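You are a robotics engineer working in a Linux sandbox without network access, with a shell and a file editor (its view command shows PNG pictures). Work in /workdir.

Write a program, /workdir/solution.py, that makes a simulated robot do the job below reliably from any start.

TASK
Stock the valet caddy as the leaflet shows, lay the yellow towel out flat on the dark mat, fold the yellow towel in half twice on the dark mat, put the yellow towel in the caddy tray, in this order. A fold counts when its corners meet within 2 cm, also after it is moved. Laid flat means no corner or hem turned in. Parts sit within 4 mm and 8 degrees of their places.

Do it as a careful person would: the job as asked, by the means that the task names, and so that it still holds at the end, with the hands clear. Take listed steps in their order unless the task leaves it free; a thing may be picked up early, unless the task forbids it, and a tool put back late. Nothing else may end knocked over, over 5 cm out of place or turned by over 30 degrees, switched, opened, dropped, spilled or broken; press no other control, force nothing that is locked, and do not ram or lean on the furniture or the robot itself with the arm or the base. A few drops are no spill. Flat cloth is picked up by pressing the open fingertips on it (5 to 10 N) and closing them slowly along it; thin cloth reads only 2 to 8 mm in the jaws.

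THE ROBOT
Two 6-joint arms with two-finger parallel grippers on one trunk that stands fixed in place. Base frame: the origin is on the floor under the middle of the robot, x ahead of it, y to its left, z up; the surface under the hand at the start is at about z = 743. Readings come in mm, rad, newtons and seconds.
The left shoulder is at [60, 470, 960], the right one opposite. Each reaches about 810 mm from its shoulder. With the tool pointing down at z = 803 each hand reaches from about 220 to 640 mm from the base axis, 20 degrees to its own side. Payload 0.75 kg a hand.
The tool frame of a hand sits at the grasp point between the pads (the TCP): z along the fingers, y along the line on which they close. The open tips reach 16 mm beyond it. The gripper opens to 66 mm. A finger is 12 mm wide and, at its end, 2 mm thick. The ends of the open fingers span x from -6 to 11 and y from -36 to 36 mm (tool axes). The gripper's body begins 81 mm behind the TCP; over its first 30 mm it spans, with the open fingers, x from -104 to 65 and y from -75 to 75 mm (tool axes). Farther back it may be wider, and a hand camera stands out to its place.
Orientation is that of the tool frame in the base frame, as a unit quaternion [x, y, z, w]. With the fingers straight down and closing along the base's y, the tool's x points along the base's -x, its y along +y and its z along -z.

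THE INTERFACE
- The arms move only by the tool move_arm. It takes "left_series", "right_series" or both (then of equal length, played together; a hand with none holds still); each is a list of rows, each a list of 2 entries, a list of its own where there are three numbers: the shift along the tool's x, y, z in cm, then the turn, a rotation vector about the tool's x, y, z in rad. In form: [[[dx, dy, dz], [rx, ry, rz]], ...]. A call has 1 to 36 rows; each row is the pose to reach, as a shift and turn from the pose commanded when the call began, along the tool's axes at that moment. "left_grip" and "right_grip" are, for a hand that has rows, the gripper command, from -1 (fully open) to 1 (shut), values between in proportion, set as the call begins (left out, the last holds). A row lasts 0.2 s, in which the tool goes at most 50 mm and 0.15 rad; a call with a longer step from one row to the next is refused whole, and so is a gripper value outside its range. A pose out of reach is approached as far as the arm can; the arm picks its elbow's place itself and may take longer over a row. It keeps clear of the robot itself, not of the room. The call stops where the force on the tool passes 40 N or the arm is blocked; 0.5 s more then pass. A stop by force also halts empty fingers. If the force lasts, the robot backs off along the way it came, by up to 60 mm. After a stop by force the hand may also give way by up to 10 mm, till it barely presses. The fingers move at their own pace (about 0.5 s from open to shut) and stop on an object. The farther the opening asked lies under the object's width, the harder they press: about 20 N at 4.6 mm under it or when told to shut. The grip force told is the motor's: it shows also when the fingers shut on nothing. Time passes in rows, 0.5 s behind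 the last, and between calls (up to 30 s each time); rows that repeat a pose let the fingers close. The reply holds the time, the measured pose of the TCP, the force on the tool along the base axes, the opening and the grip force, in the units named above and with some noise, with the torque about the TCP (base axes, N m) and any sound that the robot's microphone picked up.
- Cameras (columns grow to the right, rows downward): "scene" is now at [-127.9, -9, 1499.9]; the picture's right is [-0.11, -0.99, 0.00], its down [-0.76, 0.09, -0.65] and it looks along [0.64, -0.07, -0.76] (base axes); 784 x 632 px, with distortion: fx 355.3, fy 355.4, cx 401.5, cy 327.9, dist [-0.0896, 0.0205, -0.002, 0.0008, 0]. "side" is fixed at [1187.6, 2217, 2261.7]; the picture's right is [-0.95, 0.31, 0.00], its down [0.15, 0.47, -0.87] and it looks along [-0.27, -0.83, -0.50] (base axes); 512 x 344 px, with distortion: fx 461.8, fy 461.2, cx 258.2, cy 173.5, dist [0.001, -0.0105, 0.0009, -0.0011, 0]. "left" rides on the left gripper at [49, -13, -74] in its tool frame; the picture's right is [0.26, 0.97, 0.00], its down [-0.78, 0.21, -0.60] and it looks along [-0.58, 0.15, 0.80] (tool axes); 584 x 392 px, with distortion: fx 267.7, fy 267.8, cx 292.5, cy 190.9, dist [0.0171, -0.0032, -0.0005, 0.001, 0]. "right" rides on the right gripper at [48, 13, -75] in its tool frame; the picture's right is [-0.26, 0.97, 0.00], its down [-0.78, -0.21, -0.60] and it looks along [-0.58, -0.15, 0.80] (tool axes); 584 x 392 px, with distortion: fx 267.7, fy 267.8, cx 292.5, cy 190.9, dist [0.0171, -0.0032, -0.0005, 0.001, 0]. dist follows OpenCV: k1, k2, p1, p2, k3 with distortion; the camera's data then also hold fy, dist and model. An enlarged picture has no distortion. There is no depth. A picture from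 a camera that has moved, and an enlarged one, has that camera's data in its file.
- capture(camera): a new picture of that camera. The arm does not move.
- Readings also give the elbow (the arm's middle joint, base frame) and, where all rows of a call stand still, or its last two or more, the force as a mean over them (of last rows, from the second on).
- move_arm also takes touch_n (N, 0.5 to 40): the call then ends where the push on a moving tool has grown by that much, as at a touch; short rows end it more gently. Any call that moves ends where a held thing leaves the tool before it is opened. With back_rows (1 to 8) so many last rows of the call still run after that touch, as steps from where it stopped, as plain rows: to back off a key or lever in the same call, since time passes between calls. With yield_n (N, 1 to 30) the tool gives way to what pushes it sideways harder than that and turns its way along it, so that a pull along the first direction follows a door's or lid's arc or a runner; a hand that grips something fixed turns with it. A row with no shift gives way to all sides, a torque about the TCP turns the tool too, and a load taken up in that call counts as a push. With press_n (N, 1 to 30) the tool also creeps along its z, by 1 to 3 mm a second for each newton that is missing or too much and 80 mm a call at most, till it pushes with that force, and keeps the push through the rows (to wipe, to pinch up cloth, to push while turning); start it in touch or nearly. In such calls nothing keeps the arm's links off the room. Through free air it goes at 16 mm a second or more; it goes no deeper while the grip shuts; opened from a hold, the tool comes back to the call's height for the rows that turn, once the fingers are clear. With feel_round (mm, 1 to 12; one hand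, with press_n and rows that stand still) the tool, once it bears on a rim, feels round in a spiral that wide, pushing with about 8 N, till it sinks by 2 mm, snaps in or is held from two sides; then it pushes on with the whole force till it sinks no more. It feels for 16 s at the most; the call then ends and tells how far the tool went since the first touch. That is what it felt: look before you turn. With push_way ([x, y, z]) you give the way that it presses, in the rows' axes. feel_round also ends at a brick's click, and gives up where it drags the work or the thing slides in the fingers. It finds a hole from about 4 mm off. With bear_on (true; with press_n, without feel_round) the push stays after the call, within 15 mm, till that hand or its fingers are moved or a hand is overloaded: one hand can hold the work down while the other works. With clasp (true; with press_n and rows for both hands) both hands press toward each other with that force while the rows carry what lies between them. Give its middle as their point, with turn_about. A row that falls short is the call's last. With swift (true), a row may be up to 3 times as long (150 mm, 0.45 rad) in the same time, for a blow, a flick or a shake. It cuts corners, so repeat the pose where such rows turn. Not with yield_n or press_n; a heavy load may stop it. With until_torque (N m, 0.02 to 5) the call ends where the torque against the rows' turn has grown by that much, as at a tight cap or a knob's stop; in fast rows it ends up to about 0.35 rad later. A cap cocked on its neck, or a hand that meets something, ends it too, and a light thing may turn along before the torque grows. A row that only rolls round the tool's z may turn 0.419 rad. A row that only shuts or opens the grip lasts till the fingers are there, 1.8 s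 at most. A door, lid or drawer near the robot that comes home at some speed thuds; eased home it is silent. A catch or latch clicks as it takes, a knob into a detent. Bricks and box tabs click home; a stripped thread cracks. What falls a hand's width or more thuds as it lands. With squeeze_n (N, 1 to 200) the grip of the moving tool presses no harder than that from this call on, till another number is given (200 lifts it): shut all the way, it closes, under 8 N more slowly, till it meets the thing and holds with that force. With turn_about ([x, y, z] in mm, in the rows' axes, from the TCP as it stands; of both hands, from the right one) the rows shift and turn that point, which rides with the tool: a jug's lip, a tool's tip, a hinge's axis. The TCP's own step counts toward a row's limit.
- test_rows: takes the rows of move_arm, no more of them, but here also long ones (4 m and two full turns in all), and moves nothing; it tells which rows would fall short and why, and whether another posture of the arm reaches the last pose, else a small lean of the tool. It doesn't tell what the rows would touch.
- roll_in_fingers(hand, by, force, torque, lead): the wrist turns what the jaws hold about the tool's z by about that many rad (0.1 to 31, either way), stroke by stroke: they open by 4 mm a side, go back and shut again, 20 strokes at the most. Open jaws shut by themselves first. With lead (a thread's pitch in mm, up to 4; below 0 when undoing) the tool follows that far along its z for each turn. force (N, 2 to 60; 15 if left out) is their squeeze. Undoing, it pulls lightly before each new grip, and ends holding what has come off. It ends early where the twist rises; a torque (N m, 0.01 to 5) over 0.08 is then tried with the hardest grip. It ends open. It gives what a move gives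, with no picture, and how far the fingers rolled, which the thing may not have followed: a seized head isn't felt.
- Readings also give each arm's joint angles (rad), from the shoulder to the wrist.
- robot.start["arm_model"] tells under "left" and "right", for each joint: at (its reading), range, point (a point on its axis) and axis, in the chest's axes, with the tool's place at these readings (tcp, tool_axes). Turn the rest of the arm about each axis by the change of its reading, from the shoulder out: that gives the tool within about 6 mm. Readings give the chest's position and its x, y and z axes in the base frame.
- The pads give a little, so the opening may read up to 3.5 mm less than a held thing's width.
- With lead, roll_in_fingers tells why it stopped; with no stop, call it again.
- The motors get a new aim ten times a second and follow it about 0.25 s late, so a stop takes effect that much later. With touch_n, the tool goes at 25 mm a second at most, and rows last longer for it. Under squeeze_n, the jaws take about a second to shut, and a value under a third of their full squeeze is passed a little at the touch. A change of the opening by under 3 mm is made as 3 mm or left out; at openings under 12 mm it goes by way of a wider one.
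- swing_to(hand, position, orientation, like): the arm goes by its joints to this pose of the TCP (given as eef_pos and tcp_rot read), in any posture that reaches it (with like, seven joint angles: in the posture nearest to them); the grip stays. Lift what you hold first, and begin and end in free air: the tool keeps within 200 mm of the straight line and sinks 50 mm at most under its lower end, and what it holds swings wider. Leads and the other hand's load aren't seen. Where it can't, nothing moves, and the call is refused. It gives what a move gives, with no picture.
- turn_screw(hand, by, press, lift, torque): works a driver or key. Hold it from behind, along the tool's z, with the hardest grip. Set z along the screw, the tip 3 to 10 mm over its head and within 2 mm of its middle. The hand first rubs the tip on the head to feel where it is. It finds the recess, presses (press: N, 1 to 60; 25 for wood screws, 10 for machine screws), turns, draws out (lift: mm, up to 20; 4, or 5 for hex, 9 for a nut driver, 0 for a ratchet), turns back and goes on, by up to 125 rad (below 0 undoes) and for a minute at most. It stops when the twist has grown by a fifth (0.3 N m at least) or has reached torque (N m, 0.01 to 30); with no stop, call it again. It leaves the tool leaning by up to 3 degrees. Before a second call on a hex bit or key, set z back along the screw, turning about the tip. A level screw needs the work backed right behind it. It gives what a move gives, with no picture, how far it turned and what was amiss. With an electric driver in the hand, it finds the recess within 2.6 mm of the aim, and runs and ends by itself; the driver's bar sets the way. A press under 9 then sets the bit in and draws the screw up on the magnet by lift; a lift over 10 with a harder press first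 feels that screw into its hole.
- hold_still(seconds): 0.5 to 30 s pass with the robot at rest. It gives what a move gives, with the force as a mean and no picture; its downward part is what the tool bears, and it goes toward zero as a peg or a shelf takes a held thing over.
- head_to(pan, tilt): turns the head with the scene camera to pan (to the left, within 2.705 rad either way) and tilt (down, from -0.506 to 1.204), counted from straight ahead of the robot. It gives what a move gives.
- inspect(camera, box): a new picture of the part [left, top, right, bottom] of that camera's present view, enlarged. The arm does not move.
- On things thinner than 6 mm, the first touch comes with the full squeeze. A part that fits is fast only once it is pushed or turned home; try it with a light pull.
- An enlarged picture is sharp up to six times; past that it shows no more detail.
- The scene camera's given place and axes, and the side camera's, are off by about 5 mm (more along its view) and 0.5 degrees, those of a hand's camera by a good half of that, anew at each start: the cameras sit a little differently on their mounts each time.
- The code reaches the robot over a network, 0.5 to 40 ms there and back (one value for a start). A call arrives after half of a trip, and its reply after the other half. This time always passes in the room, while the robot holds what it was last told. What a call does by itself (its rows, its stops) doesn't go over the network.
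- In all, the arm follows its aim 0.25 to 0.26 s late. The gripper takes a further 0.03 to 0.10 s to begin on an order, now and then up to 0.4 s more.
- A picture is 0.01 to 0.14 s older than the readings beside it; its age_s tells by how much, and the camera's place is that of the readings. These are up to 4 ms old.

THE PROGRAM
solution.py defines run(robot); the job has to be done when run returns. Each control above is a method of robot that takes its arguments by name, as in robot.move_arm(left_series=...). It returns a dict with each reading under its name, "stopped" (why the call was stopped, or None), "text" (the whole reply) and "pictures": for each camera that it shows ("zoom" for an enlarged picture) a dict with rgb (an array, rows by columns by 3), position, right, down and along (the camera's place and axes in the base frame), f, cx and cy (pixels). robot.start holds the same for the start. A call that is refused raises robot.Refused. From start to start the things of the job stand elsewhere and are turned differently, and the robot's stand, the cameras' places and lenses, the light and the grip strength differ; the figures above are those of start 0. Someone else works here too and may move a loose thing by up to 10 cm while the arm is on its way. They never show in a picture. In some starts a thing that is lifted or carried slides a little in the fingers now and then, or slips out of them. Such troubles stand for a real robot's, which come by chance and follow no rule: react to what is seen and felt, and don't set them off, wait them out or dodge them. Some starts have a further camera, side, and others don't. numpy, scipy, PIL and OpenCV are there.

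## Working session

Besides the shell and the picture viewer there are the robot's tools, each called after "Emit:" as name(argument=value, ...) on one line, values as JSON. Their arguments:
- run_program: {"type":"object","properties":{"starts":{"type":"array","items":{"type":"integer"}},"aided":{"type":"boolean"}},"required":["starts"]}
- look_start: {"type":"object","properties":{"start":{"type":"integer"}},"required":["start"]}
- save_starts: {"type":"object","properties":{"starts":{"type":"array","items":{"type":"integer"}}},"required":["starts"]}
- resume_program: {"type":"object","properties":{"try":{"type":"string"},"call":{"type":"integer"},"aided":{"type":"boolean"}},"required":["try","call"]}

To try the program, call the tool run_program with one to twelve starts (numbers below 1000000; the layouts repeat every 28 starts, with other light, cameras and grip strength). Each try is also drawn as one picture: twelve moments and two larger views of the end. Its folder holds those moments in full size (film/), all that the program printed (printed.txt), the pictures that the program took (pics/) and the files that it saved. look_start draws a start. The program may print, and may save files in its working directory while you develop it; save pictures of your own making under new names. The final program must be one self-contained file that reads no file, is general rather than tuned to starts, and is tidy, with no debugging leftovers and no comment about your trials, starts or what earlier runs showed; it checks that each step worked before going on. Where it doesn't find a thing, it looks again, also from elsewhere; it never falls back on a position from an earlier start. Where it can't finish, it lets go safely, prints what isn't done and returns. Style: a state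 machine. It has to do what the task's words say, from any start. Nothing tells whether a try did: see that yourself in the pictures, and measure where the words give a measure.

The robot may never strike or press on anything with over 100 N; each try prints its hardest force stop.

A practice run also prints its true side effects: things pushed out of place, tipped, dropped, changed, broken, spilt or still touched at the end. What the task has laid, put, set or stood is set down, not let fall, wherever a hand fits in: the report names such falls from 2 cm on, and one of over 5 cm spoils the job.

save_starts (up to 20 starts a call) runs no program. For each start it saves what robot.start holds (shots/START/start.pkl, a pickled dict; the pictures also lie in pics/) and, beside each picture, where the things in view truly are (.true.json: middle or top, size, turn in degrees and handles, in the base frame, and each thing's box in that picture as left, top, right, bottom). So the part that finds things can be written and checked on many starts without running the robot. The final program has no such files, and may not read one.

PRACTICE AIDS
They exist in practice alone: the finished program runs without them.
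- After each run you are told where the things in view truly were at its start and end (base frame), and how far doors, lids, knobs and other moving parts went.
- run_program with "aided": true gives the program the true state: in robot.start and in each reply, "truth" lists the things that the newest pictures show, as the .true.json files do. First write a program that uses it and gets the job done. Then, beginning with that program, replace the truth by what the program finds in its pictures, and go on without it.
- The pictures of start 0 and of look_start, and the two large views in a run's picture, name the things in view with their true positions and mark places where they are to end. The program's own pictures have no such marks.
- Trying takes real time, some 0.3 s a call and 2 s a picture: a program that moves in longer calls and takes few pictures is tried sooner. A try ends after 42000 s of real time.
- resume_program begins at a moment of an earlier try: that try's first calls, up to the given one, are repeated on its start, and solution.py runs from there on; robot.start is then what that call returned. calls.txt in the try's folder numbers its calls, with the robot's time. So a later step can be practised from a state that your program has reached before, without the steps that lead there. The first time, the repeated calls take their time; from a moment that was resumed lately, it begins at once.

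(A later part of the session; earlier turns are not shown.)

```bash
cd /workdir; cat src/40_kit.py
```

```text
# ---------------------------------------------------------------- seeing the kit

@dataclass(frozen=True)
class Shape:
    """A turned part: its size, and the height above its foot at which it is gripped."""
    height: float
    radius: float
    top_radius: float
    shoulder: float
    cap: float
    grip: float


BOTTLE = Shape(height=120.0, radius=21.0, top_radius=12.3, shoulder=88.0, cap=16.0, grip=76.0)
STICK = Shape(height=85.0, radius=12.0, top_radius=12.0, shoulder=85.0, cap=0.0, grip=65.0)


@dataclass(frozen=True)
class Part:
    name: str
    shape: Shape
    colour: str


PARTS = [Part("glass cleaner bottle", BOTTLE, "blue"), Part("wax bottle", BOTTLE, "orange"),
         Part("wheel cleaner bottle", BOTTLE, "red"), Part("touch-up paint stick", STICK, "black"),
         Part("lacquer stick", STICK, "white"), Part("door seal stick", STICK, "green"),
         Part("lock oil stick", STICK, "purple")]
# Hue and its tolerance in degrees, and the least saturation.
HUES = {"red": (0, 11, 0.5), "orange": (22, 10, 0.55), "yellow": (47, 14, 0.36), "green": (127, 28, 0.25),
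        "teal": (188, 14, 0.25), "blue": (220, 14, 0.5), "purple": (270, 22, 0.22)}

# The caddy in its own frame: a block with holes, and the tray toward -y.
BLOCK_Z, HOLE_Z, TRAY_Z = 780.0, 748.0, 744.0
BLOCK = np.array([[-102.0, 42.0], [102.0, 42.0], [102.0, 161.0], [-102.0, 161.0]])
TRAY_MIDDLE, TRAY_HALF = np.array([0.0, -59.0]), 96.0
HOLES = {BOTTLE: np.array([[x, 126.5] for x in (-68.0, 0.0, 68.0)]),
         STICK: np.array([[x, 67.5] for x in (-76.5, -25.5, 25.5, 76.5)])}
HOLE_PLAY = 2.0


def ramp(value, low, high):
    return np.clip((value - low) / (high - low), 0, 1)


def likeness(rgb, colour):
    """How much each pixel looks like a colour, from 0 to 1."""
    hue, saturation, value = cv2.split(cv2.cvtColor(blurred(rgb, 0.8) / 255, cv2.COLOR_RGB2HSV))
    light = np.percentile(value, 85)
    if colour == "white":
        return ramp(saturation, 0.13, 0.07) * ramp(value, 0.85 * light, 1.12 * light)
    if colour == "black":
        around = cv2.morphologyEx(value, cv2.MORPH_CLOSE, np.ones((45, 45)))
        return ramp(value / (around + 0.02), 0.8, 0.55) * ramp(saturation * value, 0.1, 0.06)
    middle, tolerance, least = HUES[colour]
    return (ramp(np.abs((hue - middle + 180) % 360 - 180), 1.2 * tolerance, 0.8 * tolerance)
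            * ramp(saturation, 0.85 * least, 1.15 * least) * ramp(value, 0.08, 0.16))


def plan_grid(low, high, step):
    """Points on the bench, indexed by x and then by y."""
    return np.dstack(np.meshgrid(*(np.arange(a, b, step) for a, b in zip(low, high)), indexing="ij"))


def ring(radius, count=32):
    """A circle as short edge segments."""
    angles = np.linspace(0, 2 * math.pi, count, endpoint=False)
    return radius * heading(angles[:, None] + [0.0, 0.02])


def line(start, end, count=10):
    shares = np.linspace(0.05, 0.95, count)[:, None] + [0.0, 0.01]
    return start + shares[..., None] * (end - start)


def fit_edges(view, model, spans, colour=None):
    """The values, each within its span, at which the model's edge segments best meet edges
    in the picture, and the contrast along them there. With a colour, each segment has a third
    point, on the side where that colour is to be."""
    spans = np.array(spans, float)
    values = np.zeros(len(spans))
    steps = np.linspace(-1, 1, {2: 61, 3: 21, 4: 11}[len(spans)])
    trials = np.array(list(itertools.product(steps, repeat=len(spans))), np.float32)
    like = likeness(view.rgb, colour) if colour else None
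    for share in (1.0, 0.25, 0.08):
        segments = model(values)
        seen = view.sees(segments[:, 0])
        if seen.sum() < 12:
            return values, 0.0
        pixels = view.project(segments[seen])
        normals = across(unit(pixels[:, 1] - pixels[:, 0]))
        shifts = np.array([((view.project(model(values + change)[seen, 0]) - pixels[:, 0]) * normals).sum(1)
                           for change in np.diag(share * spans)], np.float32)
        reach = math.ceil(np.abs(shifts).sum(0).max()) + 8
        spots = pixels[:, :1] + np.arange(-reach, reach, 0.25)[:, None] * normals[:, None]

        def slope(image, width):
            return ndimage.gaussian_filter1d(pick(image, spots), 4 * width, axis=1, order=1) * 10 * width

        light = ndimage.gaussian_filter1d(pick(view.rgb, spots).mean(2), 16, axis=1)
        strength = np.sqrt(np.tanh(2 * length(slope(view.rgb, 1.0)) / (light + 25)) / 2)
        if colour:
            inward = np.sign(((pixels[:, 2] - pixels[:, 0]) * normals).sum(1))
            strength *= 1 + 0.8 * np.clip(1.5 * inward[:, None] * slope(like, 1.5), -1, 0.4)
        strength *= pick(view.free, spots) > 0.99
        stride = 4 * (steps[1] - steps[0]) * np.abs(shifts).mean(1).max()
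        strength = ndimage.maximum_filter1d(strength, 1 + 2 * int(stride / 2), axis=1)
        scores = strength[np.arange(len(pixels)), np.rint((trials @ shifts + reach) * 4).astype(int)]
        best = (scores.mean(1) - 0.01 * ((values / spans + share * trials) ** 2).sum(1)).argmax()
        values = values + share * spans * trials[best]
    return values, float(scores[best].mean() ** 2)


def part_edges(shape, foot, axis, eye):
    """The edges by which a part with this foot and axis shows to an eye, each with a point on
    the side of the body's colour, or its own start where that is neither side."""
    side = unit(np.cross(axis, eye - foot))
    plane = np.array([side, np.cross(axis, side)])      # its second axis points away from the eye
    rim, sole = ring(shape.top_radius) @ plane, ring(shape.radius - 0.3)[19:30] @ plane
    far, near = foot + shape.height * axis + rim[:17], foot + (shape.height - shape.cap) * axis + rim[19:30]
    edges = [(far, far[:, :1] - (shape.cap == 0) * 0.5 * rim[:17, :1]),
             (near, near[:, :1] - (shape.cap > 0) * 5 * axis),
             (foot + axis + sole, foot + 9 * axis + sole[:, :1])]
    tangent = math.asin(min(shape.radius / max((foot - eye) @ plane[1], 1.0), 0.9))
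    for angle in (-tangent, math.pi + tangent):
        outward = shape.radius * heading(angle) @ plane
        flank = line(foot + outward + 0.1 * shape.shoulder * axis, foot + outward + shape.shoulder * axis, 14)
        edges.append((flank, flank[:, :1] - 0.5 * outward))
    return np.concatenate([np.concatenate(pair, 1) for pair in edges])


def roundness(view, grid, z, radius):
    """How well a level circle about each point of a grid shows as an edge, from 0 to 1."""
    step = round(grid[1, 0, 0] - grid[0, 0, 0])
    points = at(plan_grid(grid[0, 0], grid[-1, -1] + 0.5, 1.0), z)
    slope = np.gradient(blurred(np.log(view.sample(blurred(view.rgb.mean(2), 0.7), points) + 12), 0.8))
    strength = np.tanh(np.hypot(*slope) / 0.04) * view.sees(points)
    offsets = plan_grid([-16, -16], [17, 17], 1.0)
    band = np.exp(-((length(offsets) - radius) / 1.2) ** 2)
    slope_angle, band_angle = np.arctan2(*slope), np.arctan2(offsets[..., 0], offsets[..., 1])
    match = sum(cv2.filter2D(strength * wave(2 * slope_angle), -1, band * wave(2 * band_angle) / band.sum())
                for wave in (np.cos, np.sin))
    return ndimage.maximum_filter(match, step)[::step, ::step]


def find_parts(views, parts, low, high, level=BENCH_Z):
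    """Where the parts stand within a rectangle, and how sure each is (0 to 1)."""
    step = 3.0
    grid = plan_grid(np.subtract(low, 40), np.add(high, 40), step)
    totals, weights = ({part: np.zeros(grid.shape[:2]) for part in parts} for _ in range(2))

    def mean_over(image, radius, inner=None):
        offsets = length(plan_grid([-36, -36], [37, 37], step))
        kernel = ((offsets <= radius) & (offsets >= (inner or 0))).astype(np.float32)
        return cv2.filter2D(image, -1, kernel / kernel.sum())

    for view in views:
        for part in parts:
            shape = part.shape
            body = likeness(view.rgb, part.colour) * view.free
            top = likeness(view.rgb, "white") * view.free if shape is BOTTLE else body
            high_up, lower = (at(grid, level + z) for z in (shape.height, 0.85 * shape.shoulder))
            face, rim = view.sample(top, high_up), shape.top_radius
            score = mean_over(face, rim - 3) - 1.1 * mean_over(face, rim + 9, rim + 3)
            if shape is BOTTLE:
                score = np.minimum(score + 0.3, 2 * mean_over(view.sample(body, lower), shape.radius - 2))
            elif part.colour == "black":
                column = [view.sample(body, at(grid, level + z)) for z in (12, 52, 68)]
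                flank = sum(mean_over(face, rim - 4) - 0.8 * mean_over(face, rim + 12, rim + 4)
                            for face in column) / len(column)
                score = ramp(flank, 0.0, 0.3) * 1.8 * (roundness(view, grid, level + shape.height, rim) - 0.3)
            elif part.colour == "white":
                capped = sum(likeness(view.rgb, other.colour) for other in PARTS if other.shape is BOTTLE)
                score = score - 3 * mean_over(view.sample(capped, high_up), rim + 7)
            weight = mean_over(view.sample(view.free, high_up), rim + 6) > 0.97
            weight = weight * ramp(-unit(high_up - view.origin)[..., 2], 0.45, 0.75)
            totals[part] += weight * np.maximum(score, 0)
            weights[part] += weight
    found = {}
    for part in parts:
        scores = totals[part] / (weights[part] + 0.3) * np.all((grid >= low) & (grid <= high), -1)
        best = np.unravel_index(scores.argmax(), scores.shape)
        found[part] = grid[best], float(scores[best])
    return found


def measure_standing(view, part, foot):
    """The foot of an upright part, refined on its edges; None if they do not show."""
    shift, contrast = fit_edges(
        view, lambda shift: part_edges(part.shape, foot + at(shift, 0.0), UP, view.origin), [10, 10], part.colour)
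    return foot + at(shift, 0.0) if contrast > 0.22 else None


def without(view, shape, foot, axis=UP):
    """A copy of a view in which a part counts as hiding what is behind it."""
    side = unit(np.cross(axis, [1.0, 0.0, 0.0]))
    circle = ring(1.0)[:, 0] @ [side, np.cross(axis, side)]
    sections = ((0.0, shape.radius), (shape.shoulder, shape.radius), (shape.height, shape.top_radius))
    return view.behind([np.vstack([foot + z * axis + (radius + 2) * circle for z, radius in sections])])


def find_caddy(views, low, high):
    """The caddy's frame within a rectangle of the bench, and how sure it is (0 to 1)."""
    step = 4.0
    grid = plan_grid(np.subtract(low, 200), np.add(high, 200), step)
    points = at(grid, BLOCK_Z)
    votes, counts = np.zeros(grid.shape[:2]), np.zeros(grid.shape[:2])
    for view in views:
        value = view.rgb.max(2)
        teal = likeness(view.rgb, "teal")
        if teal.sum() > 300:
            teal = teal * (value > 0.62 * np.percentile(value[teal > 0.5], 70))
        seen = view.sees(points) & (unit(points - view.origin)[..., 2] < -0.5)
        votes += seen * (2 * view.sample(teal, points) - 1)
        counts += seen
    evidence = (votes / np.maximum(counts, 1)).astype(np.float32)
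    around, best = plan_grid([-208, -208], [209, 209], step), (0.0, None)
    for yaw in np.arange(-math.pi, math.pi, 0.06):
        local = Frame(np.zeros(2), yaw).local(around)
        beyond = (np.abs(local) - BLOCK[2]).max(-1)
        pattern = np.where(beyond < 0, np.where(local[..., 1] > BLOCK[0, 1], 1.0, 0.25), -1.0 * (beyond < 20))
        for shape, holes in HOLES.items():
            pattern[length(local[..., None, :] - holes).min(-1) < shape.radius] = -2.0
        scores = cv2.filter2D(evidence, -1, (pattern / np.abs(pattern).sum()).astype(np.float32))
        if scores.max() > best[0]:
            best = float(scores.max()), Frame(grid[np.unravel_index(scores.argmax(), scores.shape)], yaw)
    return best[1], best[0]


def measure_caddy(view, caddy, filled=()):
    """The caddy's frame, refined on the block's outline and its empty holes; None if they do
    not show."""
    edges = [line(BLOCK[i - 1], BLOCK[i], 24) for i in range(4)]
    for shape, holes in HOLES.items():
        edges += [hole + ring(shape.radius + HOLE_PLAY) for hole in holes
                  if not any(length(hole - other) < 1 for other in filled)]
    edges = np.concatenate(edges)

    def moved(values):
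        block = Frame(caddy.world(BLOCK.mean(0)) + values[:2], caddy.yaw + values[2])
        return Frame(block.world(-BLOCK.mean(0)), block.yaw)

    values, contrast = fit_edges(view, lambda values: at(moved(values).world(edges), BLOCK_Z), [8, 8, 0.06])
    trace('caddy contrast', contrast)  # dev
    return moved(values) if contrast > 0.22 else None


def caddy_drawings(view):
    """The corner pixels of dark four-sided drawings on white paper, the squarest first."""
    colour = blurred(view.rgb, 0.7)
    value, chroma = colour.max(2), np.ptp(colour, axis=2)
    paper = (chroma < 0.16 * value) & (value > 0.7 * np.percentile(value[view.free], 90))
    found = []
    for contour in cv2.findContours(paper.astype(np.uint8), cv2.RETR_LIST, cv2.CHAIN_APPROX_NONE)[0]:
        area, hull = cv2.contourArea(contour), cv2.convexHull(contour)
        if area < 0.003 * view.lens[0, 0] ** 2 or len(hull) < 4:
            continue
        corners = cv2.approxPolyN(hull.astype(np.float32), 4).reshape(-1, 2)
        inside = cv2.fillConvexPoly(np.zeros(paper.shape, np.uint8), hull, 1) > 0
        red, green, blue = np.median(colour[inside], 0)
        filling = area / (cv2.contourArea(corners) + 1)
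        if (len(corners) == 4 and filling > 0.88 and view.free[inside].all()
                and min(green, blue) > 1.2 * red and paper[inside].mean() < 0.3):
            found.append((filling, corners))
    return [corners for _, corners in sorted(found, key=lambda pair: -pair[0])]


def read_drawing(view, corners):
    """Each part's hole as a drawing of the caddy from above shows it; None if it does not."""
    if cv2.contourArea(corners, oriented=True) > 0:
        corners = corners[::-1]
    outline = np.float32([[-102, -161], [102, -161], [102, 161], [-102, 161]])
    patch = plan_grid([-1, -1], [1.01, 1.01], 0.1).reshape(-1, 2)
    patch = patch[length(patch) <= 1]
    maps = {part: likeness(view.rgb, part.colour) for part in PARTS}
    maps[PARTS[4]] = ramp(view.rgb.min(2) / np.percentile(view.rgb.min(2), 90), 0.45, 0.65)
    for turn in range(4):
        warp = cv2.getPerspectiveTransform(outline, np.roll(corners, turn, 0).astype(np.float32))
        layout, clear = {}, True
        for shape, holes in HOLES.items():
            parts = [part for part in PARTS if part.shape is shape]
            spots = cv2.perspectiveTransform(holes[:, None] + (shape.radius + 8) * patch, warp)
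            shares = np.array([pick(maps[part], spots).mean(1) * (part.colour != "black") for part in parts])
            trace('shares', turn, shares)  # dev
            for row, column in zip(*linear_sum_assignment(-shares)):
                layout[parts[row]] = holes[column]
                rivals = np.delete(shares[row], column).max()
                clear &= parts[row].colour == "black" or shares[row, column] > 0.03 + 2 * rivals
        if clear:
            return layout
    return None
```

```bash
cd /workdir; cat src/50_handling.py src/80_stock.py
```

```text
# ---------------------------------------------------------------- handling the parts

HOVER_Z = 905.0     # the open fingers clear the bottles


def hand_points(opening):
    """Points on the fingers, the camera and the gripper's body, in the tool's axes."""
    points = []
    for (z0, xs0, ys0), (z1, xs1, ys1) in zip(FINGER_SECTIONS, FINGER_SECTIONS[1:]):
        for share in np.linspace(0, 1, 5):
            xs, ys = (np.add(a, share * np.subtract(b, a)) for a, b in ((xs0, xs1), (ys0, ys1)))
            points += [[x, side * (opening / 2 + y), z0 + share * (z1 - z0)] for side in (1, -1)
                       for x in np.linspace(*xs, 3) for y in np.linspace(*ys, 3)]
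    points += [[x, y, -62] for x in (35, 55, 75) for y in (-35, 0, 35)]
    points += [[x, y, -81] for x in np.linspace(-104, 65, 9) for y in np.linspace(-75, 75, 7)]
    return np.array(points)


def clearance(place, opening, standing):
    """How far the hand at a place stays from the robot's deck and the standing parts."""
    points = place.world(hand_points(opening))
    gaps = [np.maximum(points[:, 0] - DECK_X, points[:, 2] - DECK_Z) - 10]
    for shape, foot in standing:
        apart, above = length(points[:, :2] - foot[:2]), points[:, 2] - foot[2]
        gaps += [np.maximum(apart - shape.radius, above - shape.height + shape.cap),
                 np.maximum(apart - shape.top_radius, above - shape.height)]
    return np.min(gaps)


@dataclass
class Load:
    """How an upright part sits in the fingers: its foot in the tool's axes, and how far the
    tool leans along its heading."""
    part: Part
    foot: np.ndarray
    pitch: float

    @classmethod
    def planned(cls, part, pitch):
        return cls(part, part.shape.grip * np.array([math.sin(pitch), 0.0, math.cos(pitch)]), pitch)

    @property
    def shape(self):
        return self.part.shape

    @property
    def axis(self):
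        return -np.array([math.sin(self.pitch), 0.0, math.cos(self.pitch)])

    @property
    def opening(self):
        return 2 * self.shape.radius + 11

    def place(self, foot, yaw):
        """The tool's place with the part upright on this foot."""
        place = Place(np.zeros(3), yaw, self.pitch * heading(yaw))
        return place.shifted(foot - place.world(self.foot))


def ranked_grips(arm, loads, foot, standing):
    """Pairs of load and tool place for a part standing on this foot, the best first."""
    found = []
    for load, roll in itertools.product(loads, np.arange(-2.6, 2.61, 0.13)):
        place = load.place(foot, arm.azimuth(foot) + roll)
        gap = clearance(place, load.opening, standing)
        found.append((min(gap, 8) + 0.3 * min(gap, 25) - 20 * abs(load.pitch) - 0.7 * abs(roll), load, place))
    spare = at(10 * heading(arm.azimuth(foot)), 50.0)
    for _, load, place in sorted(found, key=lambda entry: -entry[0]):
        if arm.reaches(place, place.shifted(spare)):
            yield load, place


def best_grip(rig, arm, loads, foot, standing):
    for load, place in itertools.islice(ranked_grips(arm, loads, foot, standing), 60):
        if foot[0] > DECK_X + 90 or rig.allows(arm, place.shifted([-4.0, 0.0, 0.0])):
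            trace('  grip gap', clearance(place, load.opening, standing), 'pitch', load.pitch, 'roll', place.yaw - arm.azimuth(foot))  # dev
            return load, place
    raise Trouble(f"the {arm.name} hand does not reach {np.round(foot)}")


def grips(part):
    return [Load.planned(part, pitch) for pitch in (0.0, 0.12, -0.12, 0.25, -0.25, 0.4, -0.4)]


def measure_held(view, tool, load, play):
    """The load as the hand's picture shows it, however far it has slid along its axis and
    within some play across it; None if the part's edges do not show."""
    def changed(values, slide):
        foot = load.foot - (slide + values[3]) * load.axis + [values[0], values[2], 0.0]
        return replace(load, foot=foot, pitch=load.pitch + (values[0] - values[1]) / load.shape.height)

    def edges(moved):
        return part_edges(load.shape, tool.world(moved.foot), tool.axes @ moved.axis, view.origin)

    spans = [play, 2.5, play / 3, 3.5]
    fits = [(*fit_edges(view, lambda values: edges(changed(values, slide)), spans, load.part.colour), slide)
            for slide in (0, 6, -6, 12, 18, 24, 30)]
    values, contrast, slide = max(fits, key=lambda fit: fit[1] * (1 - 0.005 * abs(fit[2])))
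    trace('  held', values, slide, contrast)  # dev
    return replace(changed(values, slide), pitch=load.pitch) if contrast > 0.2 else None


def felt_load(arm):
    """The load as the fingers' opening tells it: as it was, slid down to its cap, or gone."""
    load, shape = arm.load, arm.load.shape
    if abs(arm.width - 2 * shape.radius) < 7:
        return load
    if abs(arm.width - 2 * shape.top_radius) < 6:
        slide = max(shape.height - shape.cap + load.foot @ load.axis, 0.0)
        return replace(load, foot=load.foot - slide * load.axis)
    return None


def feel_load(arm):
    arm.load = felt_load(arm)
    if arm.load is None:
        raise Trouble("a part is not in the fingers")


def check_load(rig, arm, play=1.2):
    """Makes sure that the part is still in the fingers, and takes in how it sits there."""
    feel_load(arm)
    view = rig.look(arm)
    keep('held', view, tool=arm.place, load=(arm.load.foot, arm.load.pitch, arm.load.shape.height), part=arm.load.part.name)  # dev
    arm.load = measure_held(view, arm.place, arm.load, play) or arm.load
    return view


def pick_up(rig, arm, part, foot, loads, standing):
    """Takes an upright part, after a close look for it, and lifts it a little."""
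    for _ in range(3):
        load, place = best_grip(rig, arm, loads, foot, standing)
        hover = arm.within_reach(place.at_height(HOVER_Z))
        rig.travel(arm, hover, height=HOVER_Z + 30, opening=load.opening, pause=2)
        view = rig.look(arm)
        xy, sure = find_parts([view], [part], foot[:2] - 110, foot[:2] + 110)[part]
        keep('hover', view, part=part.name, foot=foot)  # dev
        seen = measure_standing(view, part, at(xy, foot[2])) if sure > 0.35 else None
        trace(part.colour, 'seen', sure, xy - foot[:2], None if seen is None else seen - foot)  # dev
        if seen is None:
            break
        moved, foot = length(seen - foot), seen
        if moved < 15:
            return grasp(rig, arm, load, foot, place.yaw)
    raise Trouble(f"the {part.name} is not where it was")


def grasp(rig, arm, load, foot, yaw):
    place = load.place(foot, yaw)
    above = place.at_height(foot[2] + load.shape.height + TIP + 10)
    rig.go({arm: above}, speed=80, pause=3)
    rig.settle(arm, above, within=2.0)
    if rig.move({arm: place}, touch_n=14, pause=2) and arm.place.point[2] > place.point[2] + 8:
        rig.go({arm: above}, speed=80)
        raise Trouble("the fingers met something on the way down")
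    rig.settle(arm, place, within=2.0, tries=2)
    rig.stay([arm], 3, opening=0.0)
    up = UP @ arm.place.axes
    arm.load = Load(load.part, arm.place.local(foot) * [1, 0, 1], math.atan2(-up[0], -up[2]))
    trace('  shut', arm.width, arm.place.local(foot), up * 1000)  # dev
    rig.move({arm: arm.load.place(foot + 25 * UP, yaw)}, speed=80, pause=1)
    check_load(rig, arm, play=4.0)


def carry(rig, arm, foot, yaw, standing, lowest=BENCH_Z + 25):
    """Brings the held part's foot to a point, as low as the standing parts allow."""
    load, here = arm.load, arm.place
    start = here.world(load.foot)
    shares = np.linspace(0, 1, 40)
    track = start + shares[:, None] * (foot - start)
    level = max(lowest, start[2], foot[2])
    for level in np.arange(level, BENCH_Z + 165, 15):
        places = [load.place(at(point, level), here.yaw + share * (yaw - here.yaw))
                  for point, share in zip(track, shares)]
        if (all(clearance(place, arm.width, standing) > 25 for place in places)
                and np.all(track[:, 0] > DECK_X + load.shape.radius + 20)
                and all(level > other[2] + shape.height + 22
                        or length(track[:, :2] - other[:2]).min() > shape.radius + load.shape.radius + 25
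                        for shape, other in standing)):
            break
    path = [arm.within_reach(load.place(at(start, level), here.yaw)),
            arm.within_reach(load.place(at(foot, level), yaw)), load.place(foot, yaw)]
    trace('  carry at', level)  # dev
    for goal, speed in zip(path, (100, 180, 80)):
        goal = goal.shifted(goal.axes @ (load.foot - arm.load.foot))
        if length(goal.point - arm.place.point) > 6:
            stopped = rig.move({arm: goal}, speed=speed, pause=2)
            feel_load(arm)
            if stopped:
                raise Trouble(f"a carry ended early: {stopped}")


def release(rig, arm):
    """Opens a little and draws the fingers straight up off the part."""
    load, arm.load = arm.load, None
    rig.stay([arm], 3, opening=load.opening - 2)
    here = arm.place
    rise = here.world(load.foot)[2] + load.shape.height + TIP + 15 - here.point[2]
    rig.go({arm: here.shifted(0.4 * rise * UP)}, speed=50)
    rig.go({arm: arm.within_reach(here.shifted(rise * UP))}, speed=100)
    rig.go({arm: arm.within_reach(here.at_height(HOVER_Z + 30))})


def set_down(rig, arm, spot, standing):
    """Stands the held part on a spot and lets go; returns its foot."""
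    yaw = best_grip(rig, arm, [arm.load], spot, standing)[1].yaw
    carry(rig, arm, spot + 30 * UP, yaw, standing)
    check_load(rig, arm)
    rig.go({arm: arm.load.place(spot + 10 * UP, yaw)}, speed=50, pause=1)
    for _ in range(3):
        rig.move({arm: arm.load.place(spot - 3 * UP, yaw)}, touch_n=12, pause=2)
        foot = arm.place.world(arm.load.foot)
        trace('  set', foot - spot, arm.force)  # dev
        if foot[2] < spot[2] + 3:
            break
    release(rig, arm)
    return at(foot, spot[2])


def sink_into(rig, arm, hole, yaw):
    """Lowers the held part into a hole; tells whether it went in and down to the bottom."""
    load, rim = arm.load, at(hole, BLOCK_Z)
    for height in (12, 6):
        rig.go({arm: load.place(rim + height * UP, yaw)}, speed=40, pause=3)
    rig.settle(arm, load.place(rim + 6 * UP, yaw), load.foot, within=0.8, tries=4)
    here = arm.place
    stopped = rig.move({arm: here.shifted(rim - 9 * UP - here.world(load.foot))}, touch_n=14, pause=2)
    trace('  enter', bool(stopped), arm.place.world(load.foot) - rim, arm.force)  # dev
    if arm.place.world(load.foot)[2] > BLOCK_Z - 4.5:
        return False
    for _ in range(3):
        stopped = rig.move({arm: load.place(at(hole, HOLE_Z), yaw)}, touch_n=14, pause=2)
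        trace('  sink', bool(stopped), arm.place.world(load.foot) - rim, arm.force)  # dev
        if arm.place.world(load.foot)[2] < HOLE_Z + 6:
            break
    return arm.place.world(load.foot)[2] < HOLE_Z + 14


# ---------------------------------------------------------------- the job

class State(Enum):
    CALIBRATE = auto()
    READ_LEAFLET = auto()
    FIND_CADDY = auto()
    FIND_PARTS = auto()
    NEXT_PART = auto()
    HAND_OVER = auto()
    SEAT_PART = auto()
    CHECK_STOCK = auto()
    FIND_TOWEL = auto()
    DRAW_OUT = auto()
    DOUBLE = auto()
    TAKE_SECOND = auto()
    TAKE_CORNERS = auto()
    SPREAD = auto()
    SMOOTH = auto()
    FOLD_ONCE = auto()
    FOLD_AGAIN = auto()
    STOW = auto()
    DONE = auto()


class Stocking:
    """The states that find the bench's things and stock the caddy."""

    def __init__(self, robot):
        self.rig = Rig(robot)
        self.first_views = [View(picture) for name, picture in robot.start["pictures"].items() if name != "side"]
        self.failures = Counter()
        self.mat = self.caddy = self.layout = self.part = None
        self.feet = {}          # where the parts stand that are not yet in the caddy
        self.seated = []

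    def standing(self, but=None):
        loose = [(part.shape, foot) for part, foot in self.feet.items() if part is not but]
        return loose + [(part.shape, self.seat_of(part)) for part in self.seated]

    def seat_of(self, part):
        return at(self.caddy.world(self.layout[part]), HOLE_Z)

    def level_at(self, xy):
        return MAT_Z if np.all(np.abs(self.mat.local(xy)) < MAT_HALF) else BENCH_Z

    def looks(self, arm, targets, distance, turn=0):
        """Views down on some points; each further turn takes them from another side."""
        views = []
        for target in targets:
            places = arm.viewpoints(target, distance, HOVER_Z + 40)
            if places:
                self.rig.travel(arm, places[turn % len(places)], height=HOVER_Z + 40,
                                opening=FULL_OPENING, pause=2)
                views.append(self.rig.look(arm))
        return views

    def calibrate(self):
        rig, turn = self.rig, self.failures[State.CALIBRATE]
        mat = self.mat or rough_mat(self.first_views)
        middle = mat.origin if mat else rig.left.shoulder[:2] * [1, 0] + [400.0, 0.0]
        for arm in rig.arms:
            rig.rest(arm)
        shots = [shot for arm in rig.arms for shot in survey(rig, arm, middle, 1 - 0.06 * turn)]
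        self.mat = rough_mat([view for _, view in shots])
        if self.mat is None:
            raise Trouble("the mat is not to be seen")
        self.mat, misfit = calibrate(rig, self.mat, shots)
        trace('cal', self.mat.origin, self.mat.yaw * 1000, misfit)  # dev
        keep('cal', dict(mat=self.mat, L=(rig.left.offsets, rig.left.mount), R=(rig.right.offsets, rig.right.mount)))  # dev
        if misfit > 0.6:
            raise Trouble("the pictures of the mat do not agree")
        for arm in rig.arms:
            balance_white(arm, self.mat, [view for own, view in shots if own is arm])
        return State.READ_LEAFLET

    def read_leaflet(self):
        rig, arm, turn = self.rig, self.rig.right, self.failures[State.READ_LEAFLET]
        for sideways in (-200, -80, -320, 40, 160):
            target = at(self.mat.world([MAT_HALF[0] + 90, sideways - 30 * turn]), 850.0 - 20 * turn)
            place = arm.aimed(target, 400, 0.0, np.array([0.7 - 0.1 * turn, 0.0]))
            if not arm.reaches(place):
                continue
            rig.go({arm: place}, opening=FULL_OPENING, pause=2)
            view = rig.look(arm)
            keep('leaf', view)  # dev
            for corners in caddy_drawings(view)[:3]:
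                close = rig.enlarge(arm, view, view.origin + 400 * view.sight(corners) @ view.axes.T, 8)
                keep('leafz', close)  # dev
                for outline in caddy_drawings(close)[:2]:
                    self.layout = read_drawing(close, outline)
                    if self.layout:
                        trace('leaflet', sideways, [self.layout[part][0] for part in PARTS])  # dev
                        return State.FIND_CADDY
        raise Trouble("the leaflet could not be read")

    def refined_caddy(self, view, caddy):
        for part in self.seated:
            view = without(view, part.shape, at(caddy.world(self.layout[part]), HOLE_Z))
        return measure_caddy(view, caddy, [self.layout[part] for part in self.seated])

    def locate_caddy(self, turn=0):
        arm, views = self.rig.right, []
        around = self.caddy.origin if self.caddy else self.mat.world([0.0, -2 * MAT_HALF[1]])
        for shift in ([0, 0], [0, -150], [120, 0], [-100, 0], [0, 150]):
            views += self.looks(arm, [at(around + shift, BLOCK_Z)], 420, turn)
            caddy, sure = find_caddy(views, around - 250, around + 250)
            trace('caddy', sure, caddy and caddy.origin)  # dev
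            if sure > 0.45:
                for view in self.looks(arm, [at(caddy.world(BLOCK.mean(0)), BLOCK_Z)], 330, turn):
                    views.append(view)
                    caddy = find_caddy([view], caddy.origin - 30, caddy.origin + 30)[0] or caddy
                    caddy = self.refined_caddy(view, caddy)
                    if caddy:
                        self.caddy = caddy
                        return view
        raise Trouble("the caddy is not to be seen")

    def find_caddy(self):
        self.locate_caddy(self.failures[State.FIND_CADDY])
        self.rig.rest(self.rig.right)
        return State.FIND_PARTS

    def find_parts(self):
        rig, turn = self.rig, sum(self.failures.values())
        wanted = [part for part in PARTS if part not in self.seated]
        low, high = self.mat.origin + WORK_AREA
        views = []
        for arm, rows, least in ((rig.left, (480, 330), 0.45), (rig.left, (180, 40), 0.4),
                                 (rig.right, (-100, -350), 0.3)):
            rig.rest(rig.other(arm))
            spots = [[-130, rows[1]], [-130, rows[0]], [20, rows[0]], [20, rows[1]]]
            views += self.looks(arm, at(self.mat.world(spots), 800.0), 360, turn)
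            found = find_parts(views, wanted, low, high)
            keep('items', views)  # dev
            trace('parts', *[(part.colour, xy, sure) for part, (xy, sure) in found.items()])  # dev
            self.feet = {part: at(xy, self.level_at(xy)) for part, (xy, sure) in found.items() if sure > least}
            if len(self.feet) == len(wanted) and (turn == 0 or arm is rig.right):
                return State.NEXT_PART
        raise Trouble("not all parts are to be seen")

    def next_part(self):
        if not self.feet:
            return State.CHECK_STOCK
        middle = self.handover_spot()
        self.part = min(self.feet, key=lambda part: (part.shape is STICK, length(self.feet[part] - middle)))
        near = length(self.feet[self.part][:2] - self.rig.right.shoulder[:2]) < 570
        return State.SEAT_PART if near else State.HAND_OVER

    def handover_spot(self, part=None):
        """A free spot on the mat, as near to both shoulders as may be."""
        spots = self.mat.world(plan_grid(30 - MAT_HALF, MAT_HALF - 29, 10.0).reshape(-1, 2))
        cost = np.max([length(spots - arm.shoulder[:2]) for arm in self.rig.arms], 0)
        cost += 2 * np.maximum(DECK_X + 110 - spots[:, 0], 0)
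        for _, foot in self.standing(but=part) if part else []:
            cost += 3 * np.maximum(90 - length(spots - foot[:2]), 0)
        return at(spots[cost.argmin()], MAT_Z)

    def hand_over(self):
        rig, part = self.rig, self.part
        standing = self.standing(but=part)
        rig.rest(rig.right)
        pick_up(rig, rig.left, part, self.feet[part], grips(part), standing)
        self.feet[part] = set_down(rig, rig.left, self.handover_spot(part), standing)
        return State.SEAT_PART

    def seat_part(self):
        rig, arm, part = self.rig, self.rig.right, self.part
        rig.rest(rig.left)
        standing = self.standing(but=part)
        load = best_grip(rig, arm, grips(part), self.seat_of(part), standing)[0]
        pick_up(rig, arm, part, self.feet[part], [load], standing)
        yaw = best_grip(rig, arm, [arm.load], self.seat_of(part), standing)[1].yaw
        peek = 7 * heading(yaw)     # so that the hole shows beside the held part
        carry(rig, arm, at(self.seat_of(part)[:2] + peek, BLOCK_Z + 30), yaw, standing)
        for attempt in range(3):
            view = check_load(rig, arm, play=3.0 if attempt else 1.2)
            view = without(view, part.shape, arm.place.world(arm.load.foot))
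            caddy = self.refined_caddy(view, self.caddy)
            if caddy is None:
                raise Trouble("the caddy is not where it was")
            trace('  caddy moved', caddy.origin - self.caddy.origin, (caddy.yaw - self.caddy.yaw) * 1000)  # dev
            self.caddy = caddy
            nudge = 1.5 * (attempt > 0) * heading(2.4 * (attempt + 2 * self.failures[State.SEAT_PART]))
            if sink_into(rig, arm, self.seat_of(part)[:2] + nudge, yaw):
                release(rig, arm)
                report(part)  # dev
                del self.feet[part]
                self.seated.append(part)
                return State.NEXT_PART if self.in_its_hole(rig.look(arm), part) else State.CHECK_STOCK
            rig.go({arm: [arm.load.place(at(self.seat_of(part)[:2] + shift, BLOCK_Z + 25), yaw)
                          for shift in (0.0, peek)]}, speed=50, pause=2)
        raise Trouble(f"the {part.name} does not go into its hole")

    def in_its_hole(self, view, part):
        seat = self.seat_of(part)
        sure = find_parts([view], [part], seat[:2] - 6, seat[:2] + 6, HOLE_Z)[part][1]
        trace('  seated', part.colour, sure)  # dev
        return sure > 0.35

    def check_stock(self):
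        """Looks at the caddy, and again from other sides at each part that does not show in its hole."""
        arm = self.rig.right
        view = self.locate_caddy(self.failures[State.CHECK_STOCK])
        keep('stock', view, caddy=self.caddy)  # dev
        missing = []
        for part in self.seated:
            top = self.seat_of(part) + part.shape.height * UP
            closer = (other for turn in range(4) for other in self.looks(arm, [top], 240, turn))
            if not any(self.in_its_hole(seen, part) for seen in itertools.chain([view], closer)):
                missing.append(part)
        self.rig.rest(arm)
        self.seated = [part for part in self.seated if part not in missing]
        if missing:
            raise Trouble(f"the {missing[0].name} does not stand in its hole")
        return State.FIND_TOWEL if len(self.seated) == len(PARTS) else State.FIND_PARTS

    def let_go(self):
        """Stands a held part on the mat and raises both hands."""
        for arm in self.rig.arms:
            arm.load = arm.load and felt_load(arm)
            if arm.load:
                self.feet[self.part] = set_down(self.rig, arm, self.handover_spot(self.part),
                                                self.standing(but=self.part))
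```

```bash
cd /workdir; cat src/60_towel.py src/70_cloth.py
```

```text
# ---------------------------------------------------------------- seeing the towel

SIDE = 314.0
FRINGE = 3.0        # the towel's outline shows this far beyond its hems
CLOTH_Z = MAT_Z + 1.5


@dataclass
class Corner:
    """A point of the towel's outline, the ways of its two edges, how far these run straight,
    and how little it looks like a single square corner lying flat."""
    point: np.ndarray
    ways: np.ndarray
    runs: np.ndarray
    flaw: float

    @property
    def inward(self):
        return unit(self.ways.sum(0))


def fit_line(points):
    """A point on the line through some points, and its way from the first to the last."""
    middle = points.mean(0)
    way = np.linalg.svd(points - middle, full_matrices=False)[2][0]
    return middle, way * np.sign(way @ (points[-1] - points[0]))


def crossing(first, second):
    (a, u), (b, v) = first, second
    return a + u * ((b - a) @ across(v)) / (u @ across(v) + 1e-9)


class Outline:
    """The towel from above, pieced together from views, on a grid of 1 mm around a point."""

    def __init__(self, views, around, reach=420):
        self.views = views
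        self.low = np.round(around[:2]) - reach
        grid = at(plan_grid(self.low, self.low + 2 * reach, 1.0), CLOTH_Z)
        total, weights = np.zeros(grid.shape[:2] + (2,)), np.zeros(grid.shape[:2])
        for view in views:
            rays = grid - view.origin
            steep = -unit(rays)[..., 2]
            weight = view.sees(grid) * (steep > 0.6) * (400 * steep / length(rays)) ** 6
            layers = np.dstack([likeness(view.rgb, "yellow"), view.rgb[..., 0] / towel_red(view)])
            total += weight[..., None] * view.sample(layers, grid)
            weights += weight
        yellow, self.shade = np.moveaxis(total / (weights[..., None] + 1e-9), -1, 0)
        self.seen = weights > 0
        labels, count = ndimage.label(grown(shrunk(blurred(yellow, 1.0) > 0.5, 2), 4))
        sizes = np.bincount(labels.ravel(), minlength=2)[1:]
        self.mask = ndimage.binary_fill_holes((labels == sizes.argmax() + 1) & (blurred(yellow, 1.0) > 0.5))
        self.area = float(self.mask.sum())
        self.border = np.zeros((0, 2))
        if self.area > 4000:
            contours = cv2.findContours(self.mask.astype(np.uint8), cv2.RETR_EXTERNAL, cv2.CHAIN_APPROX_NONE)[0]
            points = ndimage.gaussian_filter1d(max(contours, key=len)[:, 0, ::-1].astype(float), 1.5, axis=0, mode="wrap")
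            run = np.r_[0, np.cumsum(length(np.diff(points, axis=0)))]
            self.border = self.low + np.stack([np.interp(np.arange(run[-1]), run, c) for c in points.T], -1)

    def value(self, image, points):
        return pick(image, (np.asarray(points)[..., :2] - self.low)[..., ::-1])

    @property
    def middle(self):
        return self.low + np.argwhere(self.mask).mean(0)

    def box(self):
        """The least rectangle around the outline: its frame, turned least, and its size."""
        middle, size, degrees = cv2.minAreaRect(self.border.astype(np.float32))
        quarters = round(degrees / 90)
        return Frame(np.array(middle), math.radians(degrees - 90 * quarters)), np.roll(size, quarters)

    def quad(self):
        """Where the lines of its four edges meet: far left, near left, near right, far right."""
        frame, size = self.box()
        local, lines = frame.local(self.border) / (size / 2), []
        for axis, sign in ((0, 1), (1, 1), (0, -1), (1, -1)):
            edge = (sign * local[:, axis] > 0.6) & (np.abs(local[:, 1 - axis]) < 0.6)
            if edge.sum() < 20:
                raise Trouble("the towel has no four edges")
            lines.append(fit_line(self.border[edge][np.argsort(local[edge, 1 - axis])]))
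        return np.array([crossing(lines[i], lines[(i + 1) % 4]) for i in range(4)])

    def sides(self):
        """The lengths of its left, near, right and far edge."""
        corners = self.quad()
        return length(np.roll(corners, -1, 0) - corners)

    def raggedness(self):
        """How far the outline and the lines of its four edges part at the most."""
        corners = self.quad()
        gaps = length(np.linspace(corners, np.roll(corners, 1, 0), 100).reshape(-1, 1, 2) - self.border)
        return float(max(gaps.min(0).max(), gaps.min(1).max()))

    def measures(self, sides, under, over, ragged):
        """Whether it is four-sided, with its sides so little under and over some lengths."""
        try:
            excess = self.sides() - sides
        except Trouble:
            return False
        trace('measures', self.quad().mean(0), self.box()[0].yaw, excess, 'rag', self.raggedness(), 'area', self.area / SIDE ** 2)  # dev
        return excess.min() > -under and excess.max() < over and self.raggedness() < ragged

    def cut_off(self):
        """The points of the border beyond which nothing was seen."""
        return self.border[self.value(grown(~self.seen, 6), self.border) > 0.5]

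    def corner_near(self, guess, ways):
        """The corner near a guess from which two edges run along these ways; None if it is not seen."""
        ways = np.array(ways)
        local = (self.border[self.value(grown(~self.seen, 4), self.border) < 0.5] - guess) @ ways.T
        local = local[length(local) < 100]
        if len(local) < 30:
            return None
        offsets = local - local[local.sum(1).argmin()]
        edges = [(along > 8) & (along < 45) & (out < along) for out, along in (offsets.T, offsets.T[::-1])]
        if min(edge.sum() for edge in edges) < 6:
            return None
        return guess + [np.median(local[edge, axis]) for axis, edge in enumerate(edges)] @ ways

    def corners(self):
        """The outline's points, the most like a flat corner first."""
        border = self.border
        before, after = (unit(np.roll(border, k, 0) - border) for k in (22, -22))
        sharp = (before * after).sum(1) - 2 * (self.value(self.mask, border + 8 * unit(before + after)) < 0.5)
        peaks = np.nonzero((sharp == ndimage.maximum_filter1d(sharp, 41, mode="wrap")) & (sharp > -0.7))[0]
        creases = length(np.dstack(np.gradient(blurred(self.shade, 1.5)))) * shrunk(self.mask, 6)
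        found = []
        for peak in peaks:
            arms = [border[(peak + sign * np.arange(5, int(SIDE) + 20)) % len(border)] for sign in (1, -1)]
            lines = [fit_line(arm[:35]) for arm in arms]
            ways = np.array([way for _, way in lines])
            point = crossing(*lines)
            blunt = length(point - border[peak])
            if blunt > 25:
                point = border[peak]
            sector = point + np.linspace(0, 45, 23)[:, None, None] * unit(np.linspace(*ways, 15))
            crease = np.percentile(self.value(creases, sector), 95)
            unseen = self.value(grown(~self.seen, 6), sector).max()
            parts = [abs(ways[0] @ ways[1]) / 0.25, max(blunt - 2.5, 0) / 3, crease / 0.012, 9 * unseen]
            found.append(Corner(point, ways, np.array([straight_run(point, arm) for arm in arms]), float(length(parts))))
            found[-1].parts = parts  # dev
        return sorted(found, key=lambda corner: corner.flaw)


def straight_run(start, points):
    """How far a row of points keeps to a straight line from its start."""
    for count in range(len(points), 10, -5):
        offsets = points[:count] - start
        if np.abs(offsets @ across(unit(offsets[-1]))).max() < 2 + 0.03 * count:
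            return float(length(offsets[-1]))
    return 0.0


def towel_red(view):
    """The red of the towel where it is well lit."""
    reds = view.rgb[..., 0][likeness(view.rgb, "yellow") > 0.5]
    return float(np.percentile(reds, 70)) if len(reds) > 50 else 200.0


def glance(rig, arm, target):
    """The towel's outline near a point, as one hand sees it from two sides."""
    views = []
    places = arm.viewpoints(at(target, CLOTH_Z), 330, HOVER_Z + 20)
    for place in [place for place in places if hands_apart(place, rig.other(arm).place) > 40][:2]:
        rig.travel(arm, place, height=HOVER_Z + 40, opening=FULL_OPENING, pause=2)
        views.append(rig.look(arm))
    keep('scan', views, around=target)  # dev
    outline = Outline(views, target)
    if len(outline.border) == 0:
        raise Trouble("the towel is not where it was laid")
    return outline


def scan(rig, arms, around, distance=430.0):
    """Looks down on the towel near a point till its whole outline has been seen."""
    views, target, used = [], np.array(around[:2], float), Counter()
    for _ in range(6):
        arm = min(arms, key=lambda arm: length(target - arm.shoulder[:2]))
        places = arm.viewpoints(at(target, CLOTH_Z), distance, HOVER_Z + 40)
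        if not places:
            break
        if rig.other(arm) in arms:
            rig.rest(rig.other(arm))
        key = tuple(np.round(target / 80))
        rig.travel(arm, places[used[key] % len(places)], height=HOVER_Z + 40, opening=FULL_OPENING, pause=2)
        used[key] += 1
        views.append(rig.look(arm))
        outline = Outline(views, around)
        gaps = outline.cut_off()
        if len(gaps) == 0:
            keep('scan', views, around=around)  # dev
            return outline
        farthest = gaps[length(gaps - outline.middle).argmax()]
        target = gaps[length(gaps - farthest) < 120].mean(0)
    keep('scan', views, around=around)  # dev
    raise Trouble("the towel is not to be seen whole")


# ---------------------------------------------------------------- handling the towel

PINCH_OPENING = 44.0
FLAP = 16.0             # the cloth that a pinch leaves beyond its outer fingertip
HEM_GRASP = 27.0        # so much of a hem stands up between the fingers that have scooped it
HEM_INSET = 28.0        # and so far from its corner
LAYER = 2.0             # the cloth's thickness
PRESS = 6.0             # newtons
STILL = np.zeros(2)
AHEAD, LEFTWARD = np.eye(2)


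def pinch_place(arm, middle, way, level, yaw, tilt=0.0, stroke=STILL):
    """The place, with a yaw near the one given, at which the fingertips close along about a way
    on a point, and from which they can make a stroke; the hand leans along its heading by the
    tilt, or more. None if out of reach."""
    tip = at(middle, level)
    azimuth = arm.azimuth(tip)
    yaws = azimuth + wrap(bearing(way) + np.array([0.5, -0.5]) * math.pi - azimuth)
    for square in sorted(yaws, key=lambda other: abs(other - yaw)):
        outward = np.sign(math.cos(square - azimuth))
        for askew, lean in itertools.product((0.0, 0.15, -0.15, 0.3, -0.3), np.arange(tilt, 0.76, 0.05)):
            place = Place(tip, square + askew, outward * lean * heading(square + askew)).with_tip(tip)
            if arm.reaches(place, place.shifted(at(stroke, 0.0)), place.shifted(at(6 * heading(azimuth), 25.0))):
                return place
    return None


def beside_corner(point, inward, along_hem):
    """The middle of a pinch near a corner, which has both fingertips on the cloth."""
    return point + (FLAP + PINCH_OPENING / 2) * inward + HEM_INSET * along_hem


def land(rig, arm):
    """Presses the fingertips down until they sink no more."""
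    for _ in range(4):
        before = arm.place.tip[2]
        rig.press({arm: STILL}, PRESS, rows=6)
        trace('  pressed', arm.place.tip, arm.force)  # dev
        if arm.force[2] > 5 and (arm.place.tip[2] > before - 0.7 or arm.place.tip[2] < CLOTH_Z + 1):
            return


def press_down(rig, arm, place, opening):
    """Brings the fingertips down on a place until they press there."""
    if place is None:
        raise Trouble(f"the {arm.name} hand does not reach the towel")
    rig.travel(arm, arm.within_reach(place.shifted(55 * UP)), height=HOVER_Z, opening=opening, pause=1)
    rig.go({arm: place.shifted(32 * UP)}, speed=60, pause=2)
    for height in (20, 10, 3):
        if arm.place.tip[2] > place.tip[2] + height + 3:
            rig.move({arm: arm.place.with_tip(place.tip + height * UP)}, speed=40, pause=2)
        trace('  down', arm.place.tip - place.tip, (arm.place.lean - place.lean) * 1000)  # dev
    land(rig, arm)


def close_on(rig, arm, sweep=STILL):
    """Closes the pressing fingertips along the cloth and eases off; returns where they closed."""
    rig.press({arm: sweep}, PRESS, rows=7, opening=0.0, squeeze_n=16)
    trace('  pinched', arm.place.tip, arm.width)  # dev
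    rig.go({arm: arm.place.shifted(10 * UP)}, speed=50)
    jaws(rig, arm)  # dev
    if arm.width < 0.7:
        raise Trouble("the fingers did not catch the towel")


def pinch(rig, arm, place, opening=PINCH_OPENING):
    press_down(rig, arm, place, opening)
    close_on(rig, arm)


def scoop(rig, arm, place, inward):
    """Holds the cloth down with one fingertip while the other sweeps its edge up against it;
    returns the point that was held down."""
    press_down(rig, arm, place, PINCH_OPENING)
    closing = across(heading(place.yaw))
    sweep = arm.width / 2 * closing * np.sign(closing @ inward)
    held = arm.place.tip[:2] + sweep
    close_on(rig, arm, sweep)
    return held


def lift_off(rig, arms):
    rig.go({arm: arm.within_reach(arm.place.shifted(50 * UP)) for arm in arms}, speed=70)


def smooth(rig, arm, corner, outward, level):
    """Strokes a corner flat: one fingertip holds the cloth down while the other slides out over it."""
    stroke = FULL_OPENING / 2 * outward
    place = pinch_place(arm, corner - FULL_OPENING * outward, outward, level, arm.azimuth(corner), stroke=stroke)
    if place is None:
        raise Trouble(f"the {arm.name} hand does not reach the towel's corner")
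    press_down(rig, arm, replace(place, lean=place.lean + 0.05 * outward).with_tip(place.tip), 0.0)
    for opening in np.linspace(0, FULL_OPENING, 6)[1:]:
        rig.press({arm: stroke / 5}, PRESS, rows=3, opening=opening)
        trace('  smooth', arm.place.tip - at(corner, 0.0), arm.width, arm.force)  # dev
    lift_off(rig, [arm])


def lead(rig, tracks, yaws=None, leans=None, speed=130.0, pause=1):
    """Takes the fingertips that hold the towel through points, turning the hands evenly to
    their last yaws and leans, and leaning them further only where their reach asks it."""
    tracks = {arm: np.vstack([arm.place.tip, points]) for arm, points in tracks.items()}
    legs = np.max([length(np.diff(points, axis=0)) for points in tracks.values()], 0) + 1e-3
    marks = np.r_[0, np.cumsum(legs)]
    stops = np.concatenate([np.linspace(a, b, math.ceil((b - a) / (0.2 * speed)) + 1)[1:]
                            for a, b in zip(marks, marks[1:])])
    paths = {}
    for arm, points in tracks.items():
        start = arm.place
        end = replace(start, yaw=(yaws or {}).get(arm, start.yaw), lean=(leans or {}).get(arm, STILL))
        paths[arm] = []
        for stop in stops:
            tip = np.array([np.interp(stop, marks, column) for column in points.T])
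            paths[arm].append(arm.within_reach(start.toward(end, stop / marks[-1]).with_tip(tip)).with_tip(tip))
    rig.go(paths, speed=1.5 * speed, pause=pause)
    if any(arm.width < 0.5 for arm in tracks):
        raise Trouble("the towel slipped out of the fingers")


def unpinch(rig, outwards):
    """Lands the pinches, which hang low over the bench, backward so that their flaps trail
    outward; then opens the pressing fingers, which draws the pinched loops flat again."""
    paths = {}
    for arm, way in outwards.items():
        here = arm.place
        spot = here.tip[:2] - FLAP * way
        place = pinch_place(arm, spot, across(heading(here.yaw)), CLOTH_Z + 6, here.yaw)
        paths[arm] = place if place and abs(place.yaw - here.yaw) < 1 else here.with_tip(at(spot, CLOTH_Z + 6))
    rig.go(paths, speed=50, pause=1)
    for arm in outwards:
        land(rig, arm)
    rig.press({arm: PINCH_OPENING * way for arm, way in outwards.items()}, PRESS, rows=9, opening=PINCH_OPENING + 10)
    lift_off(rig, outwards)


def brush_off(rig, outwards):
    """Lets go of hems just above what they are to lie on and strokes each over along its way."""
    def onward(arm, shift):
        for share in (1.0, 0.8, 0.6, 0.4):
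            tip = arm.place.tip + at(share * shift, 0.0)
            with suppress(Trouble):
                return arm.within_reach(arm.place.with_tip(tip)).with_tip(tip)
        return arm.place

    rig.stay(list(outwards), 3, opening=14.0)
    rig.move({arm: onward(arm, 35 * way) for arm, way in outwards.items()}, speed=45, pause=1)
    trace('  brush to', *[arm.place.tip for arm in outwards])  # dev
    lift_off(rig, outwards)


def let_lie(rig, outwards):
    """Opens the hands and draws each up and outward off the towel."""
    rig.stay(list(outwards), 3, opening=30.0)
    rig.go({arm: arm.within_reach(arm.place.shifted(at(20 * way, 45.0))) for arm, way in outwards.items()}, speed=60)


def span(rig):
    return float(length(rig.left.place.tip - rig.right.place.tip))


def between_hands(rig):
    return (rig.left.place.tip[:2] + rig.right.place.tip[:2]) / 2


def abreast(rig, middles, width, way=LEFTWARD):
    """Tracks for both hands, a width apart about the middles, the left one along the way."""
    return {arm: np.asarray(middles) + arm.side * width / 2 * at(way, 0.0) for arm in rig.arms}


def stretch(rig, most):
    """Draws the right hand away from the left till the towel between them is just taut."""
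    left, right = rig.arms
    way, pulls = unit(right.place.tip - left.place.tip), []
    while span(rig) < most:
        rig.go({right: right.within_reach(right.place.shifted(8 * way))}, speed=40, pause=1)
        pulls.append((left.force - right.force) @ way / 2)
        trace('  stretch', span(rig), pulls[-1])  # dev
        if pulls[-1] > min(pulls) + 3.0:
            break
    return span(rig) - 6


def laying(end, way, drop, slide, last_height):
    """The track along a way on which cloth that hangs by the drop below the fingertips is drawn
    out flat, while its low edge trails by the slide."""
    curve = [(0.0, 0.0, 1.0), (0.0, 0.35, 1.0), (0.2, 0.7, 0.85), (0.5, 0.85, 0.68), (0.8, 0.9, 0.41),
             (0.94, 0.95, 0.21), (1.0, 1.0, 0.0)]
    track = np.array([at(end - ((1 - a) * drop + (1 - b) * slide) * way, MAT_Z + max(c * drop, last_height))
                      for a, b, c in curve])
    track[0, 2] += 35
    return track
```

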